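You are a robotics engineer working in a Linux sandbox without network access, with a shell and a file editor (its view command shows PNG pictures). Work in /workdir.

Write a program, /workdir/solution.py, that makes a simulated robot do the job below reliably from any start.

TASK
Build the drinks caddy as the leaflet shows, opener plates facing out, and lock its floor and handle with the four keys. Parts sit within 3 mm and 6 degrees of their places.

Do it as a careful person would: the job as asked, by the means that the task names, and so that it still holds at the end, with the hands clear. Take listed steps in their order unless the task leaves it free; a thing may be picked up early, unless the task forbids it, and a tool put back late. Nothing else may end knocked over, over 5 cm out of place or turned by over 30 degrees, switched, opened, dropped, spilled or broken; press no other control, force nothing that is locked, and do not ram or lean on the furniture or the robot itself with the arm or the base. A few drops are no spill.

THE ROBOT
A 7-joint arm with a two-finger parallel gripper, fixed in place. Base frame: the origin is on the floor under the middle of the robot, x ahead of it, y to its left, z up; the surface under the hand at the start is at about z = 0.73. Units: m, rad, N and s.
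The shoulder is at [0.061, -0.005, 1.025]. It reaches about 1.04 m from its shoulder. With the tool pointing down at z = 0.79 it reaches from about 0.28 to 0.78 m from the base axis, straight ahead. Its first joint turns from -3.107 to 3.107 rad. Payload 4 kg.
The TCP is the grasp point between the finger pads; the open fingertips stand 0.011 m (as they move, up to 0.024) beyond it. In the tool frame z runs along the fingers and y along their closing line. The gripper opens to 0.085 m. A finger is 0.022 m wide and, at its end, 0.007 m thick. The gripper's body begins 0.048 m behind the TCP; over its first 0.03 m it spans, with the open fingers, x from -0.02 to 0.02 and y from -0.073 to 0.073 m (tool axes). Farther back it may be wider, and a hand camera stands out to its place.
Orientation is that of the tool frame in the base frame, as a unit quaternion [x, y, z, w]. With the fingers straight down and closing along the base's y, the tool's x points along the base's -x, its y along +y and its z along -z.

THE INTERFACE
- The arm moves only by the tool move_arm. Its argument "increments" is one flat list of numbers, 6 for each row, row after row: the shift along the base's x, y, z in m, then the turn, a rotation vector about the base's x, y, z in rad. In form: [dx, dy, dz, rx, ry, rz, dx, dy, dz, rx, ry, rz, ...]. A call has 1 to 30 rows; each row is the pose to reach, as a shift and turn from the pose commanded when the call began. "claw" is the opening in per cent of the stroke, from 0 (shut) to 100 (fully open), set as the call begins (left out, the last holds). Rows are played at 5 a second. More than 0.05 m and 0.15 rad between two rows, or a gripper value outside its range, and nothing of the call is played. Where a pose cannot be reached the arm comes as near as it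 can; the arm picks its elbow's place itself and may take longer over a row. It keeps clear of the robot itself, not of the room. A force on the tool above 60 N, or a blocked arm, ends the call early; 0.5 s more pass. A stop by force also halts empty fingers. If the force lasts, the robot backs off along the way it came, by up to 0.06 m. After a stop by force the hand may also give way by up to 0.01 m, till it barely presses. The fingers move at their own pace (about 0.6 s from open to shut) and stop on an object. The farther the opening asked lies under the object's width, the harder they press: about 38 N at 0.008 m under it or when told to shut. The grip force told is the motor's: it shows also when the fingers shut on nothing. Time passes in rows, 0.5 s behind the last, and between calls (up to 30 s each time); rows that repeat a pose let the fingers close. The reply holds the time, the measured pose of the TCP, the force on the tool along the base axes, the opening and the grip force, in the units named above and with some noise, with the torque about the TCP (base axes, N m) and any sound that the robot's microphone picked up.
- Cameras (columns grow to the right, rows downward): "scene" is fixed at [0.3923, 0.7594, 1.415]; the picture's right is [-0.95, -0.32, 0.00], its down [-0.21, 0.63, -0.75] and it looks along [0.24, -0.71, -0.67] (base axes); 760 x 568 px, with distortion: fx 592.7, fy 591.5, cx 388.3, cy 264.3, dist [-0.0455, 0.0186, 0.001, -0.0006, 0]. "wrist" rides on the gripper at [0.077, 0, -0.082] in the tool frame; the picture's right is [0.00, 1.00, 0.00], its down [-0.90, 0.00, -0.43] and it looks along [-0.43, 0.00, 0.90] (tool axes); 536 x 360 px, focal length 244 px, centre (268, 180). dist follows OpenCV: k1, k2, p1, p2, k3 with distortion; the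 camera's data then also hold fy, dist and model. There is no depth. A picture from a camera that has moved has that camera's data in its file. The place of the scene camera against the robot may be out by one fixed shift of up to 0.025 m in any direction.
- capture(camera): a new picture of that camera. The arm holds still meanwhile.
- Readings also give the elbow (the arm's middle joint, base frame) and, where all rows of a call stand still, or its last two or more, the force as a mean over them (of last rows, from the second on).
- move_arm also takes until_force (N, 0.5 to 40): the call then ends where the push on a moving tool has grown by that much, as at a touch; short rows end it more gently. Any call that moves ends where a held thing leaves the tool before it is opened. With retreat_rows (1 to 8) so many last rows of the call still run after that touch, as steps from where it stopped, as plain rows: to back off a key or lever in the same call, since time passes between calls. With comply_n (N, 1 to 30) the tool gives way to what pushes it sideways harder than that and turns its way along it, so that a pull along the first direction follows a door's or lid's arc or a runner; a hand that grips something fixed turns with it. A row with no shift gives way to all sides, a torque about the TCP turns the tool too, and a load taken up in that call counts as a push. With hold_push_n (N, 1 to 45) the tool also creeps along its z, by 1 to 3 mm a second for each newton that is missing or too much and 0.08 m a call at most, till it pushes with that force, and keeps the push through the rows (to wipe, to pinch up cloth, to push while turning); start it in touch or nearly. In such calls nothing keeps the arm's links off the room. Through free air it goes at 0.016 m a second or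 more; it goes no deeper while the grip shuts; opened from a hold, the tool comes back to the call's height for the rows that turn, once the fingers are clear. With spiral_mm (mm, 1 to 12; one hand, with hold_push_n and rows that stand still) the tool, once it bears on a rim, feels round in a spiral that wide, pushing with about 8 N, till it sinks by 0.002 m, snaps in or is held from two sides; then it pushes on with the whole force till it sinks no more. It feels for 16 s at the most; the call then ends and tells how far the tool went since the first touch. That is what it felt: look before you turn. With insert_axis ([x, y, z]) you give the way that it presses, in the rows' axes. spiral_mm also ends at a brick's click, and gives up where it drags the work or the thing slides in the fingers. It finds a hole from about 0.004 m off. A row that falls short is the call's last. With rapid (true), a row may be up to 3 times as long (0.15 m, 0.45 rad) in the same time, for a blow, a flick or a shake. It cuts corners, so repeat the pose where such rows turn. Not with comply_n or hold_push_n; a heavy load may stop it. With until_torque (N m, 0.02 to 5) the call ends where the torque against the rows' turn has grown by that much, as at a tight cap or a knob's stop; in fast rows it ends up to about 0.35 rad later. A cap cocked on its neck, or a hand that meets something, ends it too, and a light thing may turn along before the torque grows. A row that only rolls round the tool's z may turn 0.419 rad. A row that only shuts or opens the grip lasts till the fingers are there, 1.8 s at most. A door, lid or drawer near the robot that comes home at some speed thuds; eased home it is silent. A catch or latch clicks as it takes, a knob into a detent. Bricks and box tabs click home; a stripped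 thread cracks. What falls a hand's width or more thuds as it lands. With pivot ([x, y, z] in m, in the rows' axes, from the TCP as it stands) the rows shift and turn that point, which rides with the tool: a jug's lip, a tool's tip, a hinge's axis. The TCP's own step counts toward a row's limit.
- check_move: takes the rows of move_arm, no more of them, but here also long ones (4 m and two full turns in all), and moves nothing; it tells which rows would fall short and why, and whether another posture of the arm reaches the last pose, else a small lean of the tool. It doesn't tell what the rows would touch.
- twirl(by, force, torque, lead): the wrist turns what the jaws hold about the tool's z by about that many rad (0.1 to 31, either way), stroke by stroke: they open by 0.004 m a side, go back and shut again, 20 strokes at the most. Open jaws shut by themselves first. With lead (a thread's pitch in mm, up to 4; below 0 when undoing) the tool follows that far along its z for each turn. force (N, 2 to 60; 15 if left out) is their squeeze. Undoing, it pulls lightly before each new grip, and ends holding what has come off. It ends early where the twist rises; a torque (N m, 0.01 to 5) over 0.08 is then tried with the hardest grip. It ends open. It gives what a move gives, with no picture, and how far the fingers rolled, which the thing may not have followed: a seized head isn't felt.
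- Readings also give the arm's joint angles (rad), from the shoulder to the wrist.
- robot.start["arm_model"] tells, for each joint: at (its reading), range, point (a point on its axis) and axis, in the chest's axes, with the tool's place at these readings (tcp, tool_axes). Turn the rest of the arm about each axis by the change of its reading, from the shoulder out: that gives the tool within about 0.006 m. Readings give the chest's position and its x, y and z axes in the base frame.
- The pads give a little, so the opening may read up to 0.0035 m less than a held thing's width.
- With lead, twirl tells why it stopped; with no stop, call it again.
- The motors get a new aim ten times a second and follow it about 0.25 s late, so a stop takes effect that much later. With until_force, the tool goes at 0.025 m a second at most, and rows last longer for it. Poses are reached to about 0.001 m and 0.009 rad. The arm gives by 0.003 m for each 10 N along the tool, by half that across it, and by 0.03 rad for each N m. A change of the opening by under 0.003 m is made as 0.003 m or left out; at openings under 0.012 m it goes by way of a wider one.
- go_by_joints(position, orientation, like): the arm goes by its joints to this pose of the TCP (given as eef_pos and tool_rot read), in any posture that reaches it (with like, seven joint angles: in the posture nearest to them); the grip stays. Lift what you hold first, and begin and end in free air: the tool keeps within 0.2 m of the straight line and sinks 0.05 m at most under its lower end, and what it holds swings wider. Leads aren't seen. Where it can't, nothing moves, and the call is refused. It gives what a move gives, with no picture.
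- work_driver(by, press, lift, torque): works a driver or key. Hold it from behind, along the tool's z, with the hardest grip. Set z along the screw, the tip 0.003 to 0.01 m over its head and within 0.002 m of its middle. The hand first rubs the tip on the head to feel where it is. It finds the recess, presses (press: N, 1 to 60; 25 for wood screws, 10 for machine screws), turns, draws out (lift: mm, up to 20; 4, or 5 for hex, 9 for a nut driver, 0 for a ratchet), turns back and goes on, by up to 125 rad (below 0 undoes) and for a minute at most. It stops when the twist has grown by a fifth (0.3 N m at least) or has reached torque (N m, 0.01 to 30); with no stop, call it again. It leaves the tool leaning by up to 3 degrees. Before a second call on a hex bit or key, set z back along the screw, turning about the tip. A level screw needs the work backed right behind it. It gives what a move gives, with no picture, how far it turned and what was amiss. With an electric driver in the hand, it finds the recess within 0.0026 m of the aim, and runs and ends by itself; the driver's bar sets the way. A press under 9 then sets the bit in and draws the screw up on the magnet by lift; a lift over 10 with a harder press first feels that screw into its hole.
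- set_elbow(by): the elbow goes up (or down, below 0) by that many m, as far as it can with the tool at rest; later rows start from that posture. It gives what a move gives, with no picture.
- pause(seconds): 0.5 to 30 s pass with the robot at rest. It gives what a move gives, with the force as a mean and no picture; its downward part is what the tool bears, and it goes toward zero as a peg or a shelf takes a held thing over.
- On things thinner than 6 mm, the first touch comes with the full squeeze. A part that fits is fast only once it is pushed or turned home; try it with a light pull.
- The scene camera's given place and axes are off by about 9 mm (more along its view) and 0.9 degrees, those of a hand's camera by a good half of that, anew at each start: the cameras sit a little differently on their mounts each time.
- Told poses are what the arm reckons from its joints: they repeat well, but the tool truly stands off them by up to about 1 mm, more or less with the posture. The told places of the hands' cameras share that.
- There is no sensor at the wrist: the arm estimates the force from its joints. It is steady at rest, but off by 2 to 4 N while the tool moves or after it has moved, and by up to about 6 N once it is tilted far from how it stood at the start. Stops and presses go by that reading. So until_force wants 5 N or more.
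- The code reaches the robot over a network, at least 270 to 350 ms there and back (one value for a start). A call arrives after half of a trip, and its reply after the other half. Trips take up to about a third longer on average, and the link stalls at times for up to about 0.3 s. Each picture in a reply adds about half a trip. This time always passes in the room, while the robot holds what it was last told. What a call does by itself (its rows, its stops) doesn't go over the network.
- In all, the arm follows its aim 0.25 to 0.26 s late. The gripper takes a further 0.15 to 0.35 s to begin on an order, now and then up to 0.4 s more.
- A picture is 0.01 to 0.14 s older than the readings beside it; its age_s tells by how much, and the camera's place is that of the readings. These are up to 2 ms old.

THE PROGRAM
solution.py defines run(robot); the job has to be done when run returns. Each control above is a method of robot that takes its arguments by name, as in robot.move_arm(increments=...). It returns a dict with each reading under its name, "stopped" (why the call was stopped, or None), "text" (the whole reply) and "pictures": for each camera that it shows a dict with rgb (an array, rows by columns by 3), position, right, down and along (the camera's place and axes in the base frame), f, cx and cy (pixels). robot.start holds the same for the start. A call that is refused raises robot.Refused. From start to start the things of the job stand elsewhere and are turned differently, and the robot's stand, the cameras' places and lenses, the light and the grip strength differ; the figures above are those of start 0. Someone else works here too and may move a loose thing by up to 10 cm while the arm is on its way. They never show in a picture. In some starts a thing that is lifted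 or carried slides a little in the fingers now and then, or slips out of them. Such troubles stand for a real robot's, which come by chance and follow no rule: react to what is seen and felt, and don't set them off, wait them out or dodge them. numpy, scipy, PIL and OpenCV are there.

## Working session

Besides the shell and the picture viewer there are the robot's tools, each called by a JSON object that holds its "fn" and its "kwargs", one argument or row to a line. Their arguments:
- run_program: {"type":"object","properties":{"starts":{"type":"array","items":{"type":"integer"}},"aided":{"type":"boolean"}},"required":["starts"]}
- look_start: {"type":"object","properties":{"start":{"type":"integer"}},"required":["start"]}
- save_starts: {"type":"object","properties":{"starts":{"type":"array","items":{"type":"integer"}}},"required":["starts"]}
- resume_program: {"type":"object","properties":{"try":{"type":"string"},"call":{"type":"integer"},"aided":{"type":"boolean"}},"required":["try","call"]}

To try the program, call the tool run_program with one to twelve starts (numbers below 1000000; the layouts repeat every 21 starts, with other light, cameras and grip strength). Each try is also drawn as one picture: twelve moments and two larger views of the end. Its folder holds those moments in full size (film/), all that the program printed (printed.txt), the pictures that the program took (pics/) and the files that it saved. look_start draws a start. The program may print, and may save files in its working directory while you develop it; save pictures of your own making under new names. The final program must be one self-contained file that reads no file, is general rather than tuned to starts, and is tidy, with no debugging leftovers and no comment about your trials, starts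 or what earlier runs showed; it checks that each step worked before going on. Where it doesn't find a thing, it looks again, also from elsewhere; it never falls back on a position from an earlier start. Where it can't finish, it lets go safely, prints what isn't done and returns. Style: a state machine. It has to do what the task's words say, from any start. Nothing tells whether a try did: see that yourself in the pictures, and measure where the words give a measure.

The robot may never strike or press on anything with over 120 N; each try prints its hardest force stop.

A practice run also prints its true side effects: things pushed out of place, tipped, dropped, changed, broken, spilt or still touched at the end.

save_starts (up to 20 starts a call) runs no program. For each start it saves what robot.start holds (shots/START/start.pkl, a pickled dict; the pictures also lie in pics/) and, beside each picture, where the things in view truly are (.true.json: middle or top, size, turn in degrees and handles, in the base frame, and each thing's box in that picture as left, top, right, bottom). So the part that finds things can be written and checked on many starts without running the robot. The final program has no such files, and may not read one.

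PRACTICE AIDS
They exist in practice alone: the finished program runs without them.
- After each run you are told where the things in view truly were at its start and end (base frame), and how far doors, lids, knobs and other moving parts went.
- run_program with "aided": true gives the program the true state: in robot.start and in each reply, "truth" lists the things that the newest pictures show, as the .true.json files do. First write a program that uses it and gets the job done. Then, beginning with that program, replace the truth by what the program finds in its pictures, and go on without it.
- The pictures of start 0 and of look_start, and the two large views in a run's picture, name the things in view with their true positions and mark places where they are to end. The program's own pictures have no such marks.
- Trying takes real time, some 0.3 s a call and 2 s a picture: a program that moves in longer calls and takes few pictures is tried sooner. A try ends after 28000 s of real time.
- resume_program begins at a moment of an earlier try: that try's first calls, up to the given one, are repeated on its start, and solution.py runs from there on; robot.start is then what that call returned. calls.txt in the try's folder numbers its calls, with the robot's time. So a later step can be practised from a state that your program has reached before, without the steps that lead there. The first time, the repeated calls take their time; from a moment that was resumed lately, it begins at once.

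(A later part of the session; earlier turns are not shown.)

View /workdir/pics/m6.png

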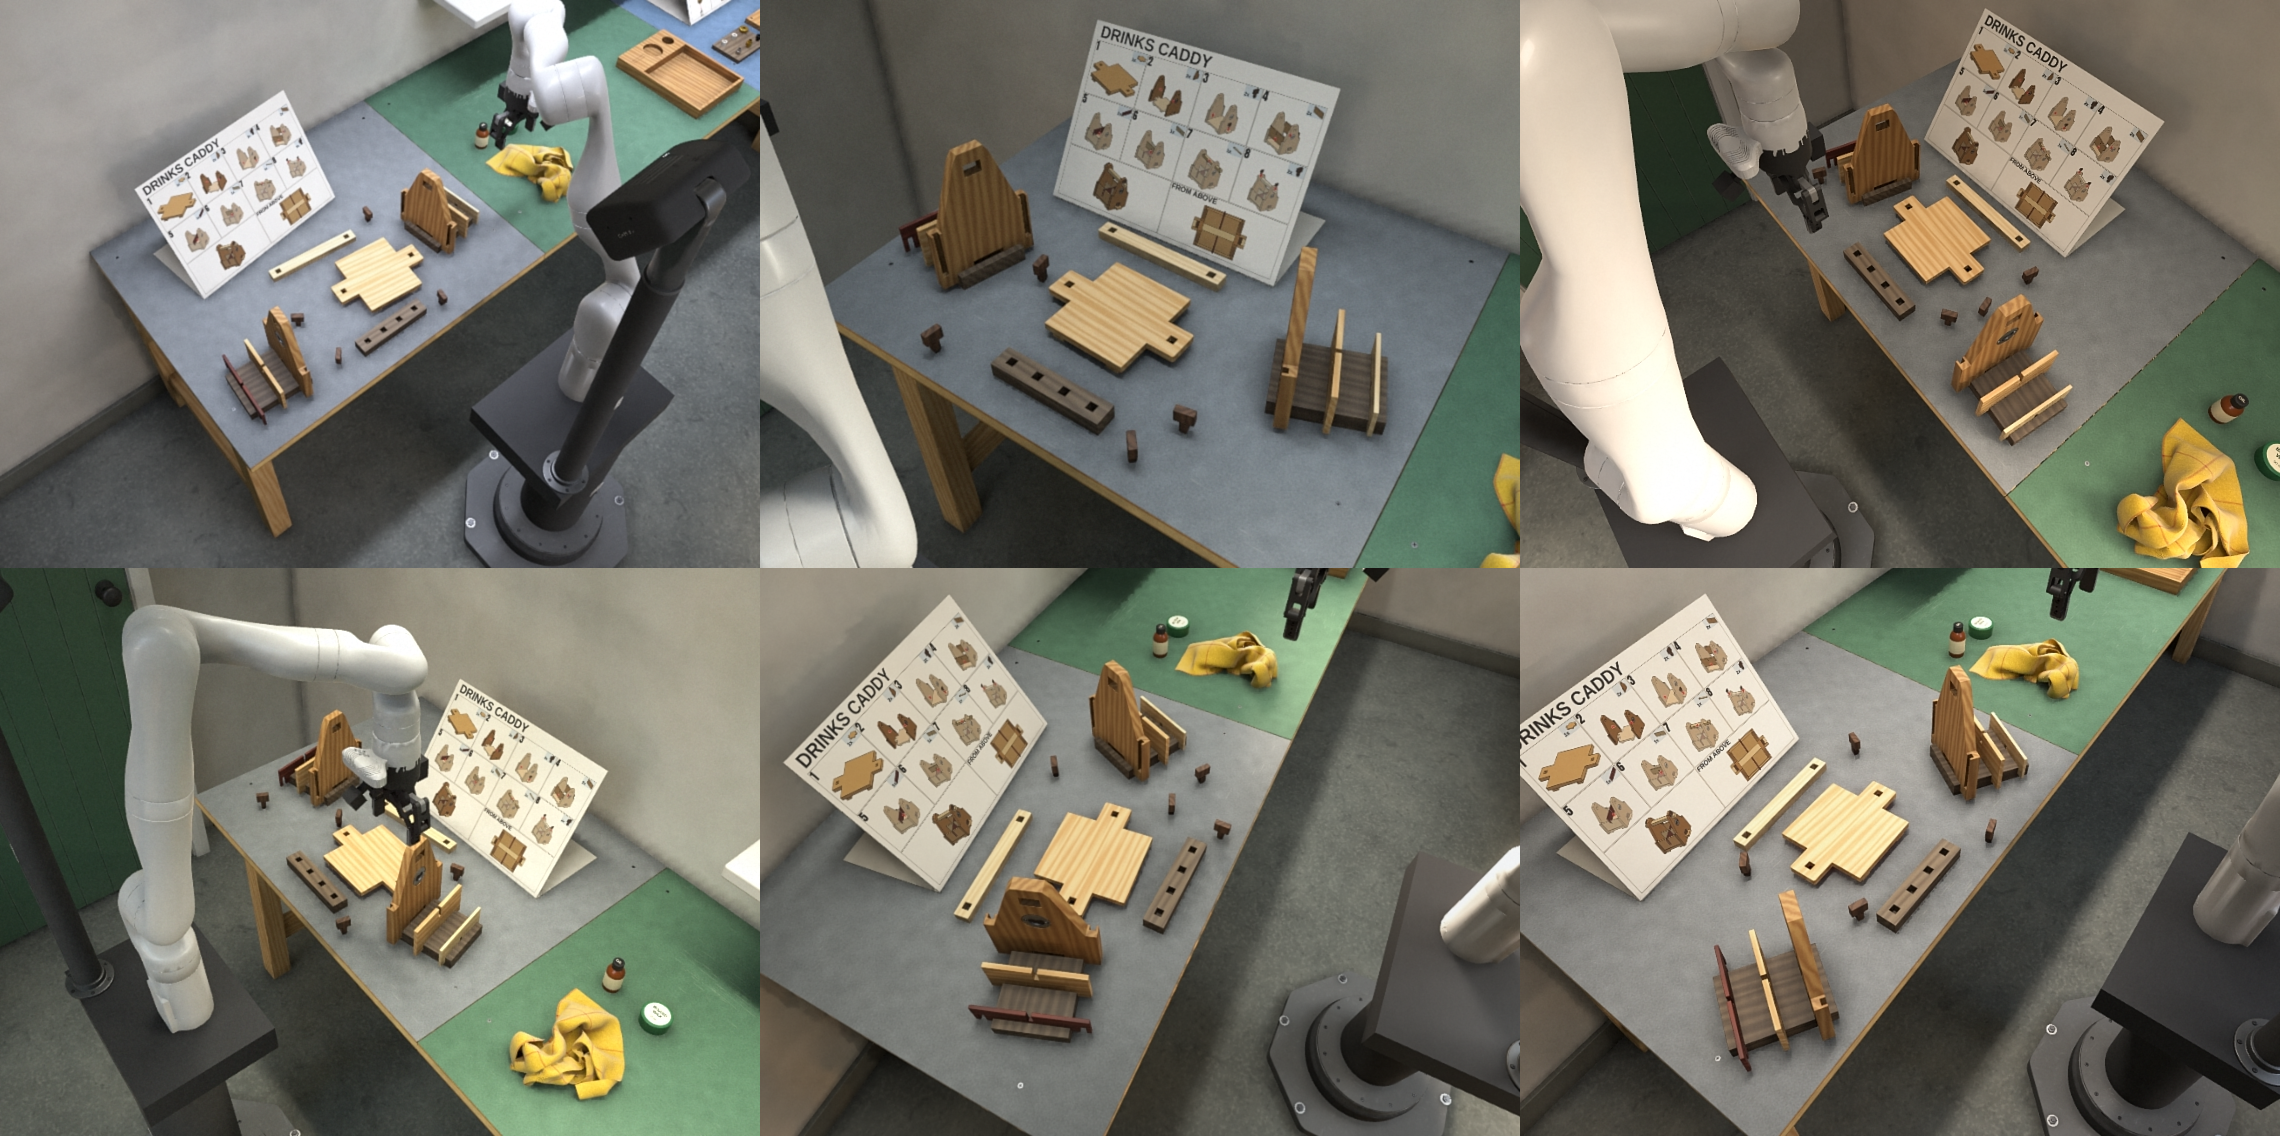

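```bash
mkdir -p /workdir/dev; cd /workdir; cat > dev/xbase.py <<'E'
import numpy as np, pickle
from scipy.spatial.transform import Rotation as Rot
CAMP=np.array([0.077,0,-0.082])
CAMR=np.array([[0,1,0],[-0.9026,0,-0.4305],[-0.4305,0,0.9026]]).T
def unit(v): v=np.array(v,float); return v/np.linalg.norm(v)
def down(yaw):
    return Rot.from_euler('z',yaw).as_matrix()@np.diag([-1.,1,-1])
class A:
    def __init__(s,robot):
        s.r=robot; s.last=robot.start; s.p=np.array(s.last['eef_pos']); s.R=Rot.from_quat(s.last['tool_rot']).as_matrix(); s.n=0; s.log=[]
    def sync(s):
        s.p=np.array(s.last['eef_pos']); s.R=Rot.from_quat(s.last['tool_rot']).as_matrix()
    def go(s,p,R=None,step=0.045,rs=0.14,hold=0,**kw):
        p=np.array(p,float); R=s.R if R is None else R
        while True:
            d=p-s.p; w=Rot.from_matrix(R@s.R.T).as_rotvec()
            n=max(1,int(np.ceil(max(np.linalg.norm(d)/step,np.linalg.norm(w)/rs))))
            m=min(n,30-hold)
            rows=[np.r_[d,w]*(i+1)/n for i in range(m)]
            rows+= [rows[-1]]*hold
            s.last=s.r.move_arm(increments=[float(x) for x in np.ravel(rows)],**kw)
            s.p=s.p+rows[-1][:3]; s.R=Rot.from_rotvec(rows[-1][3:]).as_matrix()@s.R
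            if s.last['stopped']:
                print('STOP',s.last['text']); s.sync(); return s.last
            if m==n: return s.last
    def campose(s,target,along,dist,up=(0,0,1)):
        a=unit(along); r=unit(np.cross(a,up)); d=np.cross(a,r)
        R=np.c_[r,d,a]@CAMR.T
        R=Rot.from_matrix(R).as_matrix()
        return np.array(target)-a*dist-R@CAMP,R
    def cap(s,cam='wrist'):
        r=s.r.capture(camera=cam); s.log.append({k:v for k,v in r.items()}); return r
    def save(s):
        pickle.dump(s.log,open('log.pkl','wb'))
E
cat dev/xbase.py > solution.py; cat >> solution.py <<'E'
def run(robot):
    a=A(robot)
    c=np.array([0.874,0.269,0.863]); y=np.radians(-79+90)
    f=np.array([np.cos(y),np.sin(y),0]); l=np.array([-f[1],f[0],0])
    t=np.radians(33)
    al=f*np.cos(t)-np.array([0,0,np.sin(t)]); up=f*np.sin(t)+np.array([0,0,np.cos(t)])
    c=c-f*0.01
    p,R=a.campose(c,al,0.3); print(p)
    r=a.go([a.p[0],a.p[1],1.05]); print(r['text'], r.keys(), r['pictures'].keys())
    r=a.go(p,R,hold=1); print(r['text']); r=a.cap(); print(r['text'])
    for v in (0.07,-0.005,-0.07):
        for u in ((0.15,0.05,-0.05,-0.15) if v>-0.05 else (0.1,-0.1)):
            p,R=a.campose(c+l*u+up*(v+0.015),al,0.14); r=a.go(p,R,hold=1); print(p,r['eef_pos']); a.cap()
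    a.go(a.p+[-0.1,0,0.15])
    a.save()
E
```

```text
(no output)
```

{"fn": "run_program", "kwargs": {
  "starts": [4],
  "aided": true
}}

```text
start 4: the program ran to its end; ended at 36 s after 24 calls; force stops 0; side effects: none; picture: runs/003_start4/film.png
truly, at the start (base frame, m): caddy floor middle [0.557, 0.245, 0.742], turned -90.0 degrees; caddy end middle [0.564, 0.441, 0.844], turned 84.0 degrees; caddy side middle [0.57, 0.497, 0.774], turned -96.0 degrees; cross divider middle [0.576, 0.549, 0.762], turned -96.0 degrees; caddy end middle [0.577, -0.023, 0.844], turned -87.0 degrees; caddy side middle [0.58, -0.079, 0.774], turned -87.0 degrees; short divider middle [0.583, -0.131, 0.762], turned -87.0 degrees; caddy handle middle [0.69, 0.212, 0.739], turned -81.0 degrees; tusk key middle [0.431, 0.413, 0.751], turned 130.0 degrees; tusk key middle [0.564, 0.039, 0.751], turned -167.0 degrees; tusk key middle [0.383, 0.047, 0.751], turned -106.0 degrees; tusk key middle [0.472, 0.07, 0.751], turned 2.0 degrees; key block middle [0.418, 0.22, 0.742], turned -90.0 degrees; end rack middle [0.57, 0.493, 0.743], turned -96.0 degrees; caddy leaflet middle [0.874, 0.269, 0.863], turned -79.0 degrees; board rack middle [0.58, -0.075, 0.743], turned -87.0 degrees
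truly, at the end (base frame, m): caddy floor middle [0.557, 0.245, 0.742], turned -90.0 degrees; caddy end middle [0.564, 0.441, 0.844], turned 84.0 degrees; caddy side middle [0.57, 0.497, 0.774], turned -96.0 degrees; cross divider middle [0.576, 0.549, 0.762], turned -96.0 degrees; caddy end middle [0.585, -0.047, 0.844], turned -83.0 degrees; caddy side middle [0.591, -0.103, 0.774], turned -83.0 degrees; caddy handle middle [0.69, 0.212, 0.739], turned -81.0 degrees; tusk key middle [0.431, 0.413, 0.751], turned 130.0 degrees; tusk key middle [0.564, 0.039, 0.751], turned -167.0 degrees; tusk key middle [0.383, 0.047, 0.751], turned -106.0 degrees; tusk key middle [0.472, 0.07, 0.751], turned 2.0 degrees; caddy leaflet middle [0.874, 0.269, 0.863], turned -79.0 degrees; board rack middle [0.591, -0.099, 0.743], turned -83.0 degrees; key block middle [0.418, 0.22, 0.742], turned -90.0 degrees; end rack middle [0.57, 0.493, 0.743], turned -96.0 degrees
[0.68714272 0.23267862 0.93934614]
time_s: 0.9
eef_pos: [0.4801, 0.255, 1.0503]
tool_rot: [0.0, 1.0, 0.001, 0.001]
contact_force: [0.0, -1.3, -0.1]
ft_torque: [0.21, 0.01, -0.05]
gripper_width: 0.0851
gripper_force: 0.0
joint angles: [0.271, 0.483, -0.461, 1.262, 0.209, 1.442, 2.431]
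elbow: [0.248, 0.0461, 1.399]
joints allow a turn about the tool's z of: [6.283, -1.222]
chest position: [0.0003, 0.0, 1.0248]
chest axes: [[1.0, 0.0, -0.0001], [0.0, 1.0, 0.0], [0.0001, 0.0, 1.0]] dict_keys(['stopped', 'text', 'time_s', 'eef_pos', 'tool_rot', 'contact_force', 'ft_torque', 'gripper_width', 'gripper_force', 'joint angles', 'elbow', "joints allow a turn about the tool's z of", 'chest position', 'chest axes', 'truth', 'pictures']) dict_keys([])
time_s: 6.7
eef_pos: [0.6869, 0.2319, 0.9396]
tool_rot: [0.749, 0.071, 0.656, -0.063]
contact_force: [-3.0, -4.1, 4.8]
ft_torque: [0.13, 0.43, 0.7]
gripper_width: 0.0851
gripper_force: 0.0
joint angles: [-0.284, 1.897, -1.677, 2.091, 0.11, -1.602, 1.819]
elbow: [0.4411, -0.1242, 0.8959]
joints allow a turn about the tool's z of: [5.236, -5.585]
chest position: [0.0002, 0.0, 1.0248]
chest axes: [[1.0, 0.0, 0.0], [0.0, 1.0, 0.0], [0.0, 0.0, 1.0]]
taken
[0.83568702 0.41436022 0.9234909 ] [0.8355, 0.4147, 0.9236]
[0.85476792 0.3161975  0.9234909 ] [0.8548, 0.3157, 0.9233]
[0.87384882 0.21803478 0.9234909 ] [0.8739, 0.2172, 0.9238]
[0.89292972 0.11987206 0.9234909 ] [0.8933, 0.1191, 0.9234]
[0.79558959 0.40656606 0.8605906 ] [0.7952, 0.4064, 0.8612]
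[0.81467049 0.30840335 0.8605906 ] [0.8144, 0.3085, 0.8607]
[0.83375139 0.21024063 0.8605906 ] [0.834, 0.2095, 0.8606]
[0.85283229 0.11207791 0.8605906 ] [0.8526, 0.112, 0.8605]
[0.77037893 0.35072977 0.80607702] [0.771, 0.3498, 0.8058]
[0.80854072 0.15440434 0.80607702] [0.8093, 0.1544, 0.8055]
```

```bash
cd /workdir; ls runs/003_start4 runs/003_start4/pics; cat runs/003_start4/calls.txt | head -8; python3 -c "
from PIL import Image
import glob
f=sorted(glob.glob('runs/003_start4/pics/*wrist.png'))[-10:]
M=Image.new('RGB',(536*4,360*3))
for i,x in enumerate(f): M.paste(Image.open(x),(536*(i%4),360*(i//4)))
M.save('pics/a.png')
"
```

```text
runs/003_start4:
calls.txt
film
film.png
log.pkl
pics
printed.txt
solution.py

runs/003_start4/pics:
000_scene.json
000_scene.png
000_wrist.json
000_wrist.png
004_wrist.json
004_wrist.png
006_wrist.json
006_wrist.png
008_wrist.json
008_wrist.png
011_wrist.json
011_wrist.png
013_wrist.json
013_wrist.png
016_wrist.json
016_wrist.png
018_wrist.json
018_wrist.png
020_wrist.json
020_wrist.png
023_wrist.json
023_wrist.png
026_wrist.json
026_wrist.png
028_wrist.json
028_wrist.png
1 0.9 s move_arm
2 6.7 s move_arm
3 7.0 s capture
4 9.4 s move_arm
5 9.7 s capture
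6 11.5 s move_arm
7 11.8 s capture
8 13.6 s move_arm
```

View /workdir/pics/a.png

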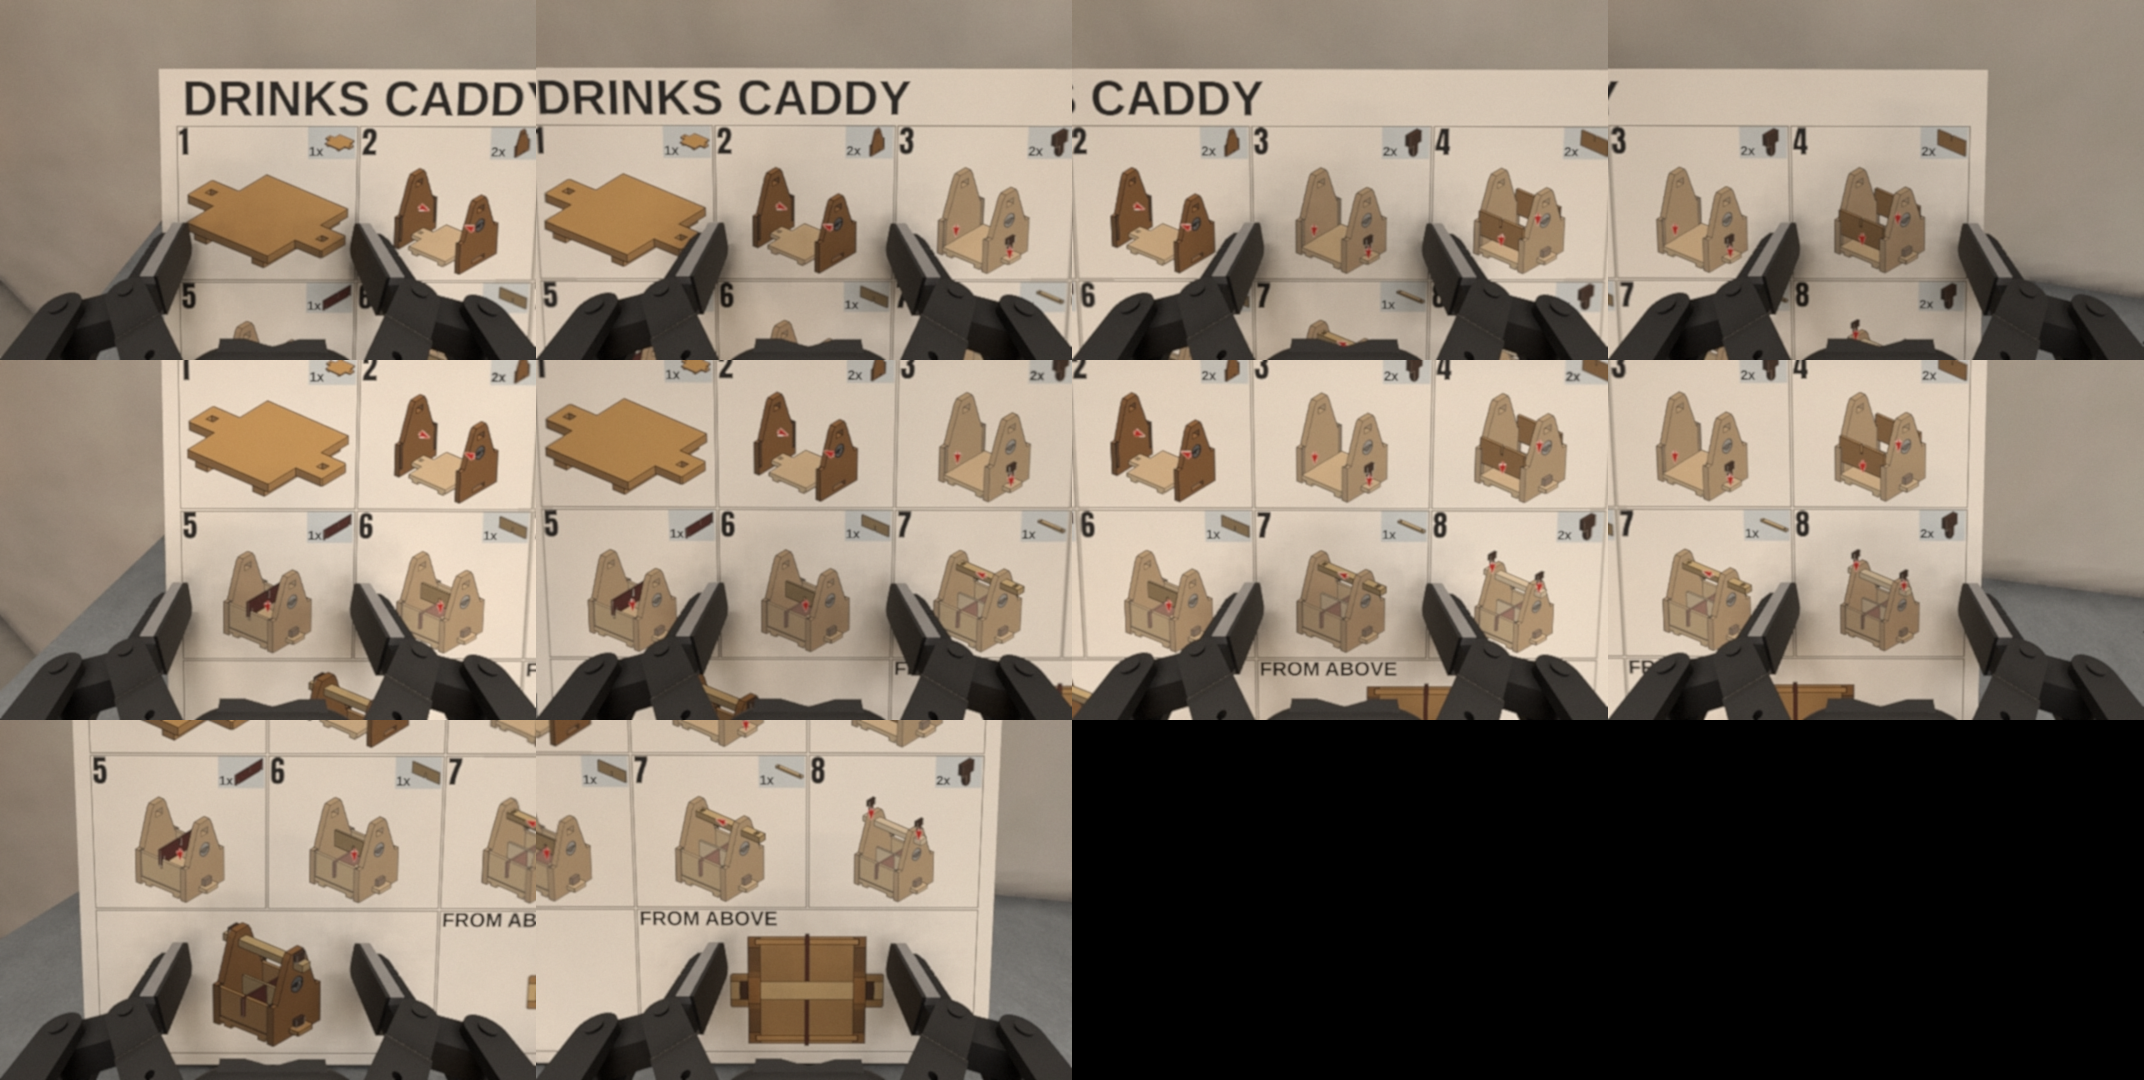

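View /workdir/runs/003_start4/film.png

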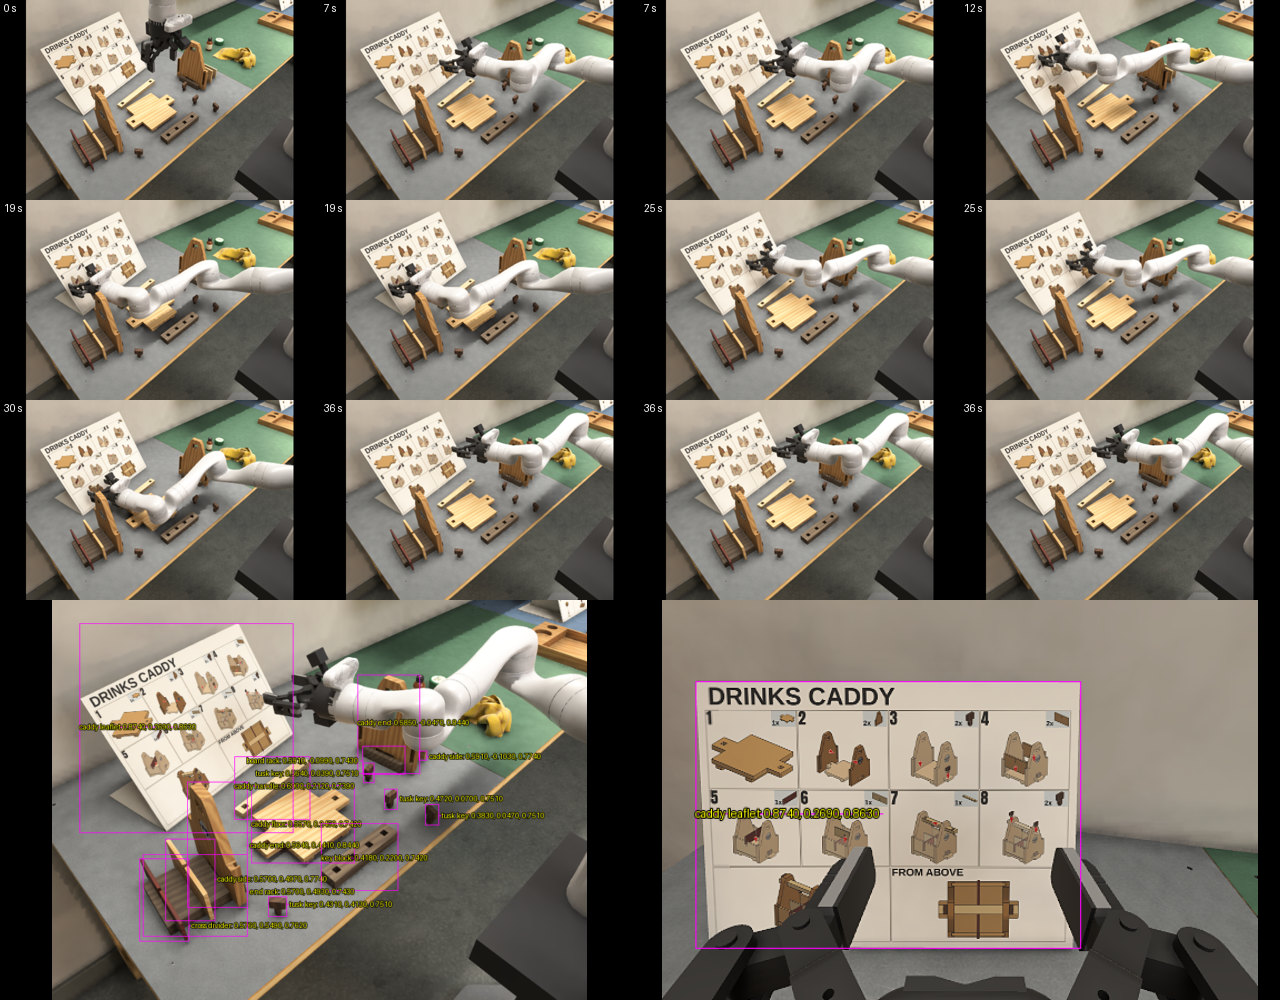

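```bash
cd /workdir; python3 -c "
from PIL import Image
import glob
f=sorted(glob.glob('runs/003_start4/pics/*wrist.png'))[-10:]
cr=[(4,(180,20,360,160)),(5,(180,20,360,160)),(6,(180,20,360,160)),(7,(190,20,370,160)),(8,(90,50,270,190)),(8,(270,50,450,190)),(9,(110,50,290,190)),(9,(270,50,450,190)),(8,(180,195,360,335)),(9,(180,195,360,335))]
M=Image.new('RGB',(540*4,420*3))
for i,(k,b) in enumerate(cr): M.paste(Image.open(f[k]).crop(b).resize((540,420),Image.LANCZOS),(540*(i%4),420*(i//4)))
M.save('pics/a.png')
"
cat dev/xbase.py > solution.py; cat >> solution.py <<'E'
def run(robot):
    a=A(robot)
    T=robot.start['truth']
    for t in T: print(t)
    def view(target,yaw,tilt,dist):
        # tilt: angle of the camera axis from the vertical, looking toward yaw
        R=Rot.from_euler('z',yaw,degrees=True).as_matrix()@Rot.from_euler('y',-(tilt-25.5),degrees=True).as_matrix()@down(0)
        al=R@CAMR[:,2]
        p=np.array(target)-al*dist-R@CAMP
        if p[2]<1.0 or a.p[2]<1.0:
            a.go([a.p[0],a.p[1],max(a.p[2],1.03)]); a.go([p[0],p[1],max(p[2],1.03)],R)
        r=a.go(p,R,hold=2); print(np.round(p,3),r['eef_pos'],r['elbow'],r['joint angles']); a.cap(); a.save()
    view([0.557,0.245,0.745],0,0,0.30)
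    view([0.557,0.245,0.745],0,25.5,0.19)
    view([0.557,0.245,0.745],0,60,0.2)
    view([0.69,0.212,0.745],0,25.5,0.19)
    view([0.431,0.413,0.75],0,25.5,0.17)
    view([0.472,0.07,0.75],0,45,0.16)
    view([0.383,0.047,0.75],0,45,0.16)
    view([0.57,0.49,0.80],0,15,0.3)
    view([0.564,0.441,0.84],84,60,0.25)
    view([0.564,0.441,0.79],84,60,0.20)
    view([0.564,0.441,0.84],-96,60,0.30)
    view([0.576,0.549,0.76],-96,60,0.17)
    view([0.58,-0.075,0.8],0,15,0.3)
    view([0.577,-0.023,0.84],-87,60,0.25)
    view([0.577,-0.023,0.84],93,60,0.30)
    view([0.583,-0.131,0.76],93,60,0.17)
    a.go([a.p[0],a.p[1],1.05])
E
```

```text
(no output)
```

View /workdir/pics/a.png

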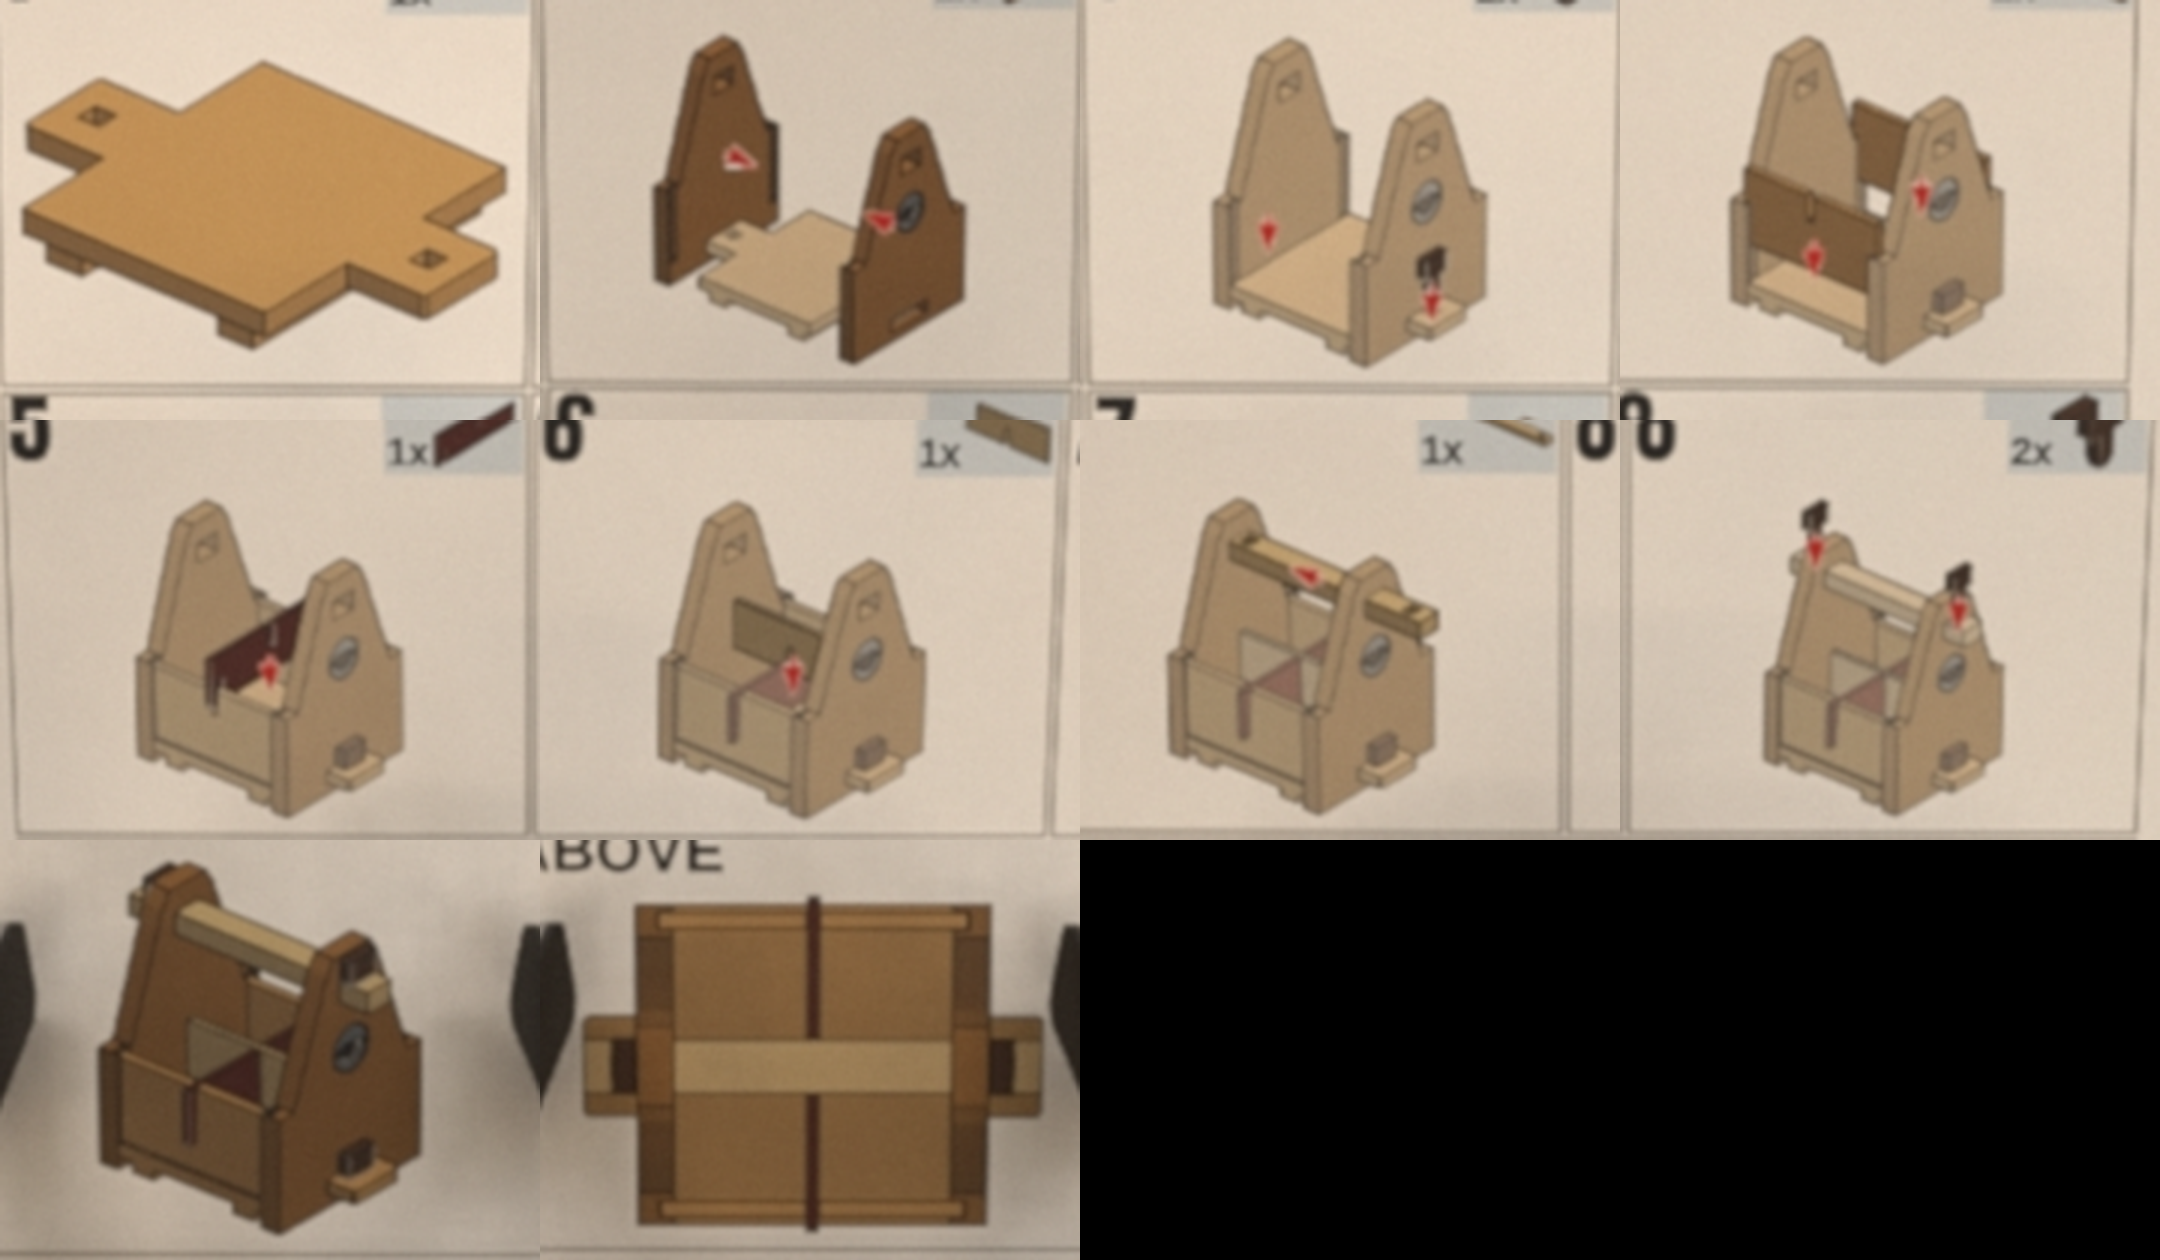

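{"fn": "run_program", "kwargs": {
  "starts": [4],
  "aided": true
}}

```text
start 4: the program ran to its end; ended at 110 s after 65 calls; force stops 0; side effects: none; picture: runs/004_start4/film.png
truly, at the start (base frame, m): caddy floor middle [0.557, 0.245, 0.742], turned -90.0 degrees; caddy end middle [0.564, 0.441, 0.844], turned 84.0 degrees; caddy side middle [0.57, 0.497, 0.774], turned -96.0 degrees; cross divider middle [0.576, 0.549, 0.762], turned -96.0 degrees; caddy end middle [0.577, -0.023, 0.844], turned -87.0 degrees; caddy side middle [0.58, -0.079, 0.774], turned -87.0 degrees; short divider middle [0.583, -0.131, 0.762], turned -87.0 degrees; caddy handle middle [0.69, 0.212, 0.739], turned -81.0 degrees; tusk key middle [0.431, 0.413, 0.751], turned 130.0 degrees; tusk key middle [0.564, 0.039, 0.751], turned -167.0 degrees; tusk key middle [0.383, 0.047, 0.751], turned -106.0 degrees; tusk key middle [0.472, 0.07, 0.751], turned 2.0 degrees; key block middle [0.418, 0.22, 0.742], turned -90.0 degrees; end rack middle [0.57, 0.493, 0.743], turned -96.0 degrees; caddy leaflet middle [0.874, 0.269, 0.863], turned -79.0 degrees; board rack middle [0.58, -0.075, 0.743], turned -87.0 degrees
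truly, at the end (base frame, m): caddy floor middle [0.557, 0.245, 0.742], turned -90.0 degrees; caddy end middle [0.564, 0.441, 0.844], turned 84.0 degrees; caddy side middle [0.57, 0.497, 0.774], turned -96.0 degrees; cross divider middle [0.576, 0.549, 0.762], turned -96.0 degrees; caddy end middle [0.577, -0.023, 0.844], turned -87.0 degrees; caddy side middle [0.58, -0.079, 0.774], turned -87.0 degrees; short divider middle [0.583, -0.131, 0.762], turned -87.0 degrees; caddy handle middle [0.69, 0.212, 0.739], turned -81.0 degrees; tusk key middle [0.431, 0.413, 0.751], turned 130.0 degrees; tusk key middle [0.564, 0.039, 0.751], turned -167.0 degrees; tusk key middle [0.383, 0.047, 0.751], turned -106.0 degrees; tusk key middle [0.472, 0.07, 0.751], turned 2.0 degrees
[0.73, 0.772]}
{'name': 'key block', 'centre': [0.418, 0.22, 0.742], 'size': [0.176, 0.036, 0.024], 'yaw': -90.0, 'tilt': 0, 'foot_top_z': [0.73, 0.754]}
{'name': 'end rack', 'centre': [0.57, 0.493, 0.743], 'size': [0.147, 0.11, 0.026], 'yaw': -96.0, 'tilt': 0, 'foot_top_z': [0.73, 0.756]}
{'name': 'caddy leaflet', 'centre': [0.874, 0.269, 0.863], 'size': [0.42, 0.193, 0.265], 'yaw': -79.0, 'tilt': 0, 'foot_top_z': [0.73, 0.995]}
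{'name': 'board rack', 'centre': [0.58, -0.075, 0.743], 'size': [0.147, 0.11, 0.026], 'yaw': -87.0, 'tilt': 0, 'foot_top_z': [0.73, 0.756]}
[0.591 0.245 0.938] [0.5636, 0.2472, 0.9373] [0.3882, 0.1019, 1.2681] [0.316, 0.958, -0.213, 0.749, 0.024, 1.744, 2.676]
[0.552 0.245 0.834] [0.525, 0.247, 0.8342] [0.3029, 0.1049, 1.3508] [0.429, 0.684, -0.14, 1.628, 0.208, 0.747, 2.464]
[0.494 0.245 0.821] [0.4656, 0.2472, 0.8206] [0.2312, 0.186, 1.3609] [0.846, 0.644, -0.045, 2.279, 2.007, 0.618, 0.319]
[0.685 0.212 0.834] [0.6574, 0.2138, 0.8334] [0.408, 0.018, 1.2609] [0.072, 0.984, -0.644, 1.161, 0.653, 1.087, 2.393]
[0.435 0.413 0.821] [0.4074, 0.4148, 0.8205] [0.3262, 0.161, 1.3089] [0.565, 0.84, -0.621, 1.536, 0.695, 0.929, 1.702]
[0.459 0.07  0.812] [0.431, 0.0717, 0.8107] [0.2191, 0.1539, 1.3832] [0.803, 0.545, 0.696, 2.508, 0.749, -0.34, 2.114]
[0.37  0.047 0.812] [0.342, 0.0492, 0.9285] [0.0031, 0.003, 1.442] [-0.152, -0.129, -0.401, 2.532, 0.208, 0.298, 2.698]
[0.553 0.49  0.995] [0.4918, 0.4106, 1.111] [0.273, 0.1959, 1.3309] [0.763, 0.757, -0.01, 0.524, 0.021, 1.841, 2.377]
[0.553 0.335 0.941] [0.4907, 0.2559, 1.0562] [0.474, -0.0509, 0.9689] [-0.079, 1.709, -2.845, 1.749, 1.613, 2.049, 3.061]
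[0.557 0.378 0.866] [0.4951, 0.3009, 1.0635] [0.4759, -0.057, 0.995] [-0.094, 1.648, -2.674, 1.696, 1.6, 1.874, 3.056]
[0.58  0.59  0.966] [0.492, 0.3011, 1.1212] [0.4751, -0.062, 1.0552] [-0.108, 1.506, -2.66, 1.583, 1.52, 1.854, 3.046]
[0.58  0.586 0.821] [0.4916, 0.2971, 1.0154] [0.4681, -0.0751, 0.953] [-0.14, 1.749, -2.615, 1.794, 1.618, 1.82, 3.065]
[ 0.563 -0.075  0.995] [0.4883, 0.2933, 1.1783] [0.473, -0.0411, 1.098] [-0.056, 1.403, -2.759, 1.457, 1.529, 1.953, 3.042]
[0.571 0.083 0.941] [0.4964, 0.4517, 1.1244] [0.2291, 0.2948, 1.2732] [1.07, 0.946, -0.548, 0.761, 1.496, 1.951, 2.166]
[ 0.585 -0.173  0.966] [0.5024, 0.3332, 1.1488] [0.3508, -0.19, 1.2633] [-0.538, 0.983, -1.991, 2.046, 1.81, 0.918, 2.885]
[ 0.585 -0.168  0.821] [0.5023, 0.3377, 1.0035] [0.4169, -0.1709, 1.1679] [-0.414, 1.239, -1.714, 2.29, 2.342, 1.028, 2.578]
```

```bash
cd /workdir; grep -v "^{" runs/004_start4/printed.txt | head -20 | cut -c1-200; python3 -c "
from PIL import Image
import pickle
L=pickle.load(open('runs/004_start4/log.pkl','rb'))
print(L[0].keys(), L[0]['text'])
M=Image.new('RGB',(536*4,360*2))
for i,x in enumerate(L[:8]): M.paste(Image.fromarray(x['pictures']['wrist']['rgb']),(536*(i%4),360*(i//4)))
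M.save('pics/a.png')
"
```

```text
[0.591 0.245 0.938] [0.5636, 0.2472, 0.9373] [0.3882, 0.1019, 1.2681] [0.316, 0.958, -0.213, 0.749, 0.024, 1.744, 2.676]
[0.552 0.245 0.834] [0.525, 0.247, 0.8342] [0.3029, 0.1049, 1.3508] [0.429, 0.684, -0.14, 1.628, 0.208, 0.747, 2.464]
[0.494 0.245 0.821] [0.4656, 0.2472, 0.8206] [0.2312, 0.186, 1.3609] [0.846, 0.644, -0.045, 2.279, 2.007, 0.618, 0.319]
[0.685 0.212 0.834] [0.6574, 0.2138, 0.8334] [0.408, 0.018, 1.2609] [0.072, 0.984, -0.644, 1.161, 0.653, 1.087, 2.393]
[0.435 0.413 0.821] [0.4074, 0.4148, 0.8205] [0.3262, 0.161, 1.3089] [0.565, 0.84, -0.621, 1.536, 0.695, 0.929, 1.702]
[0.459 0.07  0.812] [0.431, 0.0717, 0.8107] [0.2191, 0.1539, 1.3832] [0.803, 0.545, 0.696, 2.508, 0.749, -0.34, 2.114]
[0.37  0.047 0.812] [0.342, 0.0492, 0.9285] [0.0031, 0.003, 1.442] [-0.152, -0.129, -0.401, 2.532, 0.208, 0.298, 2.698]
[0.553 0.49  0.995] [0.4918, 0.4106, 1.111] [0.273, 0.1959, 1.3309] [0.763, 0.757, -0.01, 0.524, 0.021, 1.841, 2.377]
[0.553 0.335 0.941] [0.4907, 0.2559, 1.0562] [0.474, -0.0509, 0.9689] [-0.079, 1.709, -2.845, 1.749, 1.613, 2.049, 3.061]
[0.557 0.378 0.866] [0.4951, 0.3009, 1.0635] [0.4759, -0.057, 0.995] [-0.094, 1.648, -2.674, 1.696, 1.6, 1.874, 3.056]
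[0.58  0.59  0.966] [0.492, 0.3011, 1.1212] [0.4751, -0.062, 1.0552] [-0.108, 1.506, -2.66, 1.583, 1.52, 1.854, 3.046]
[0.58  0.586 0.821] [0.4916, 0.2971, 1.0154] [0.4681, -0.0751, 0.953] [-0.14, 1.749, -2.615, 1.794, 1.618, 1.82, 3.065]
[ 0.563 -0.075  0.995] [0.4883, 0.2933, 1.1783] [0.473, -0.0411, 1.098] [-0.056, 1.403, -2.759, 1.457, 1.529, 1.953, 3.042]
[0.571 0.083 0.941] [0.4964, 0.4517, 1.1244] [0.2291, 0.2948, 1.2732] [1.07, 0.946, -0.548, 0.761, 1.496, 1.951, 2.166]
[ 0.585 -0.173  0.966] [0.5024, 0.3332, 1.1488] [0.3508, -0.19, 1.2633] [-0.538, 0.983, -1.991, 2.046, 1.81, 0.918, 2.885]
[ 0.585 -0.168  0.821] [0.5023, 0.3377, 1.0035] [0.4169, -0.1709, 1.1679] [-0.414, 1.239, -1.714, 2.29, 2.342, 1.028, 2.578]
dict_keys(['stopped', 'text', 'taken', 'truth', 'pictures']) taken
```

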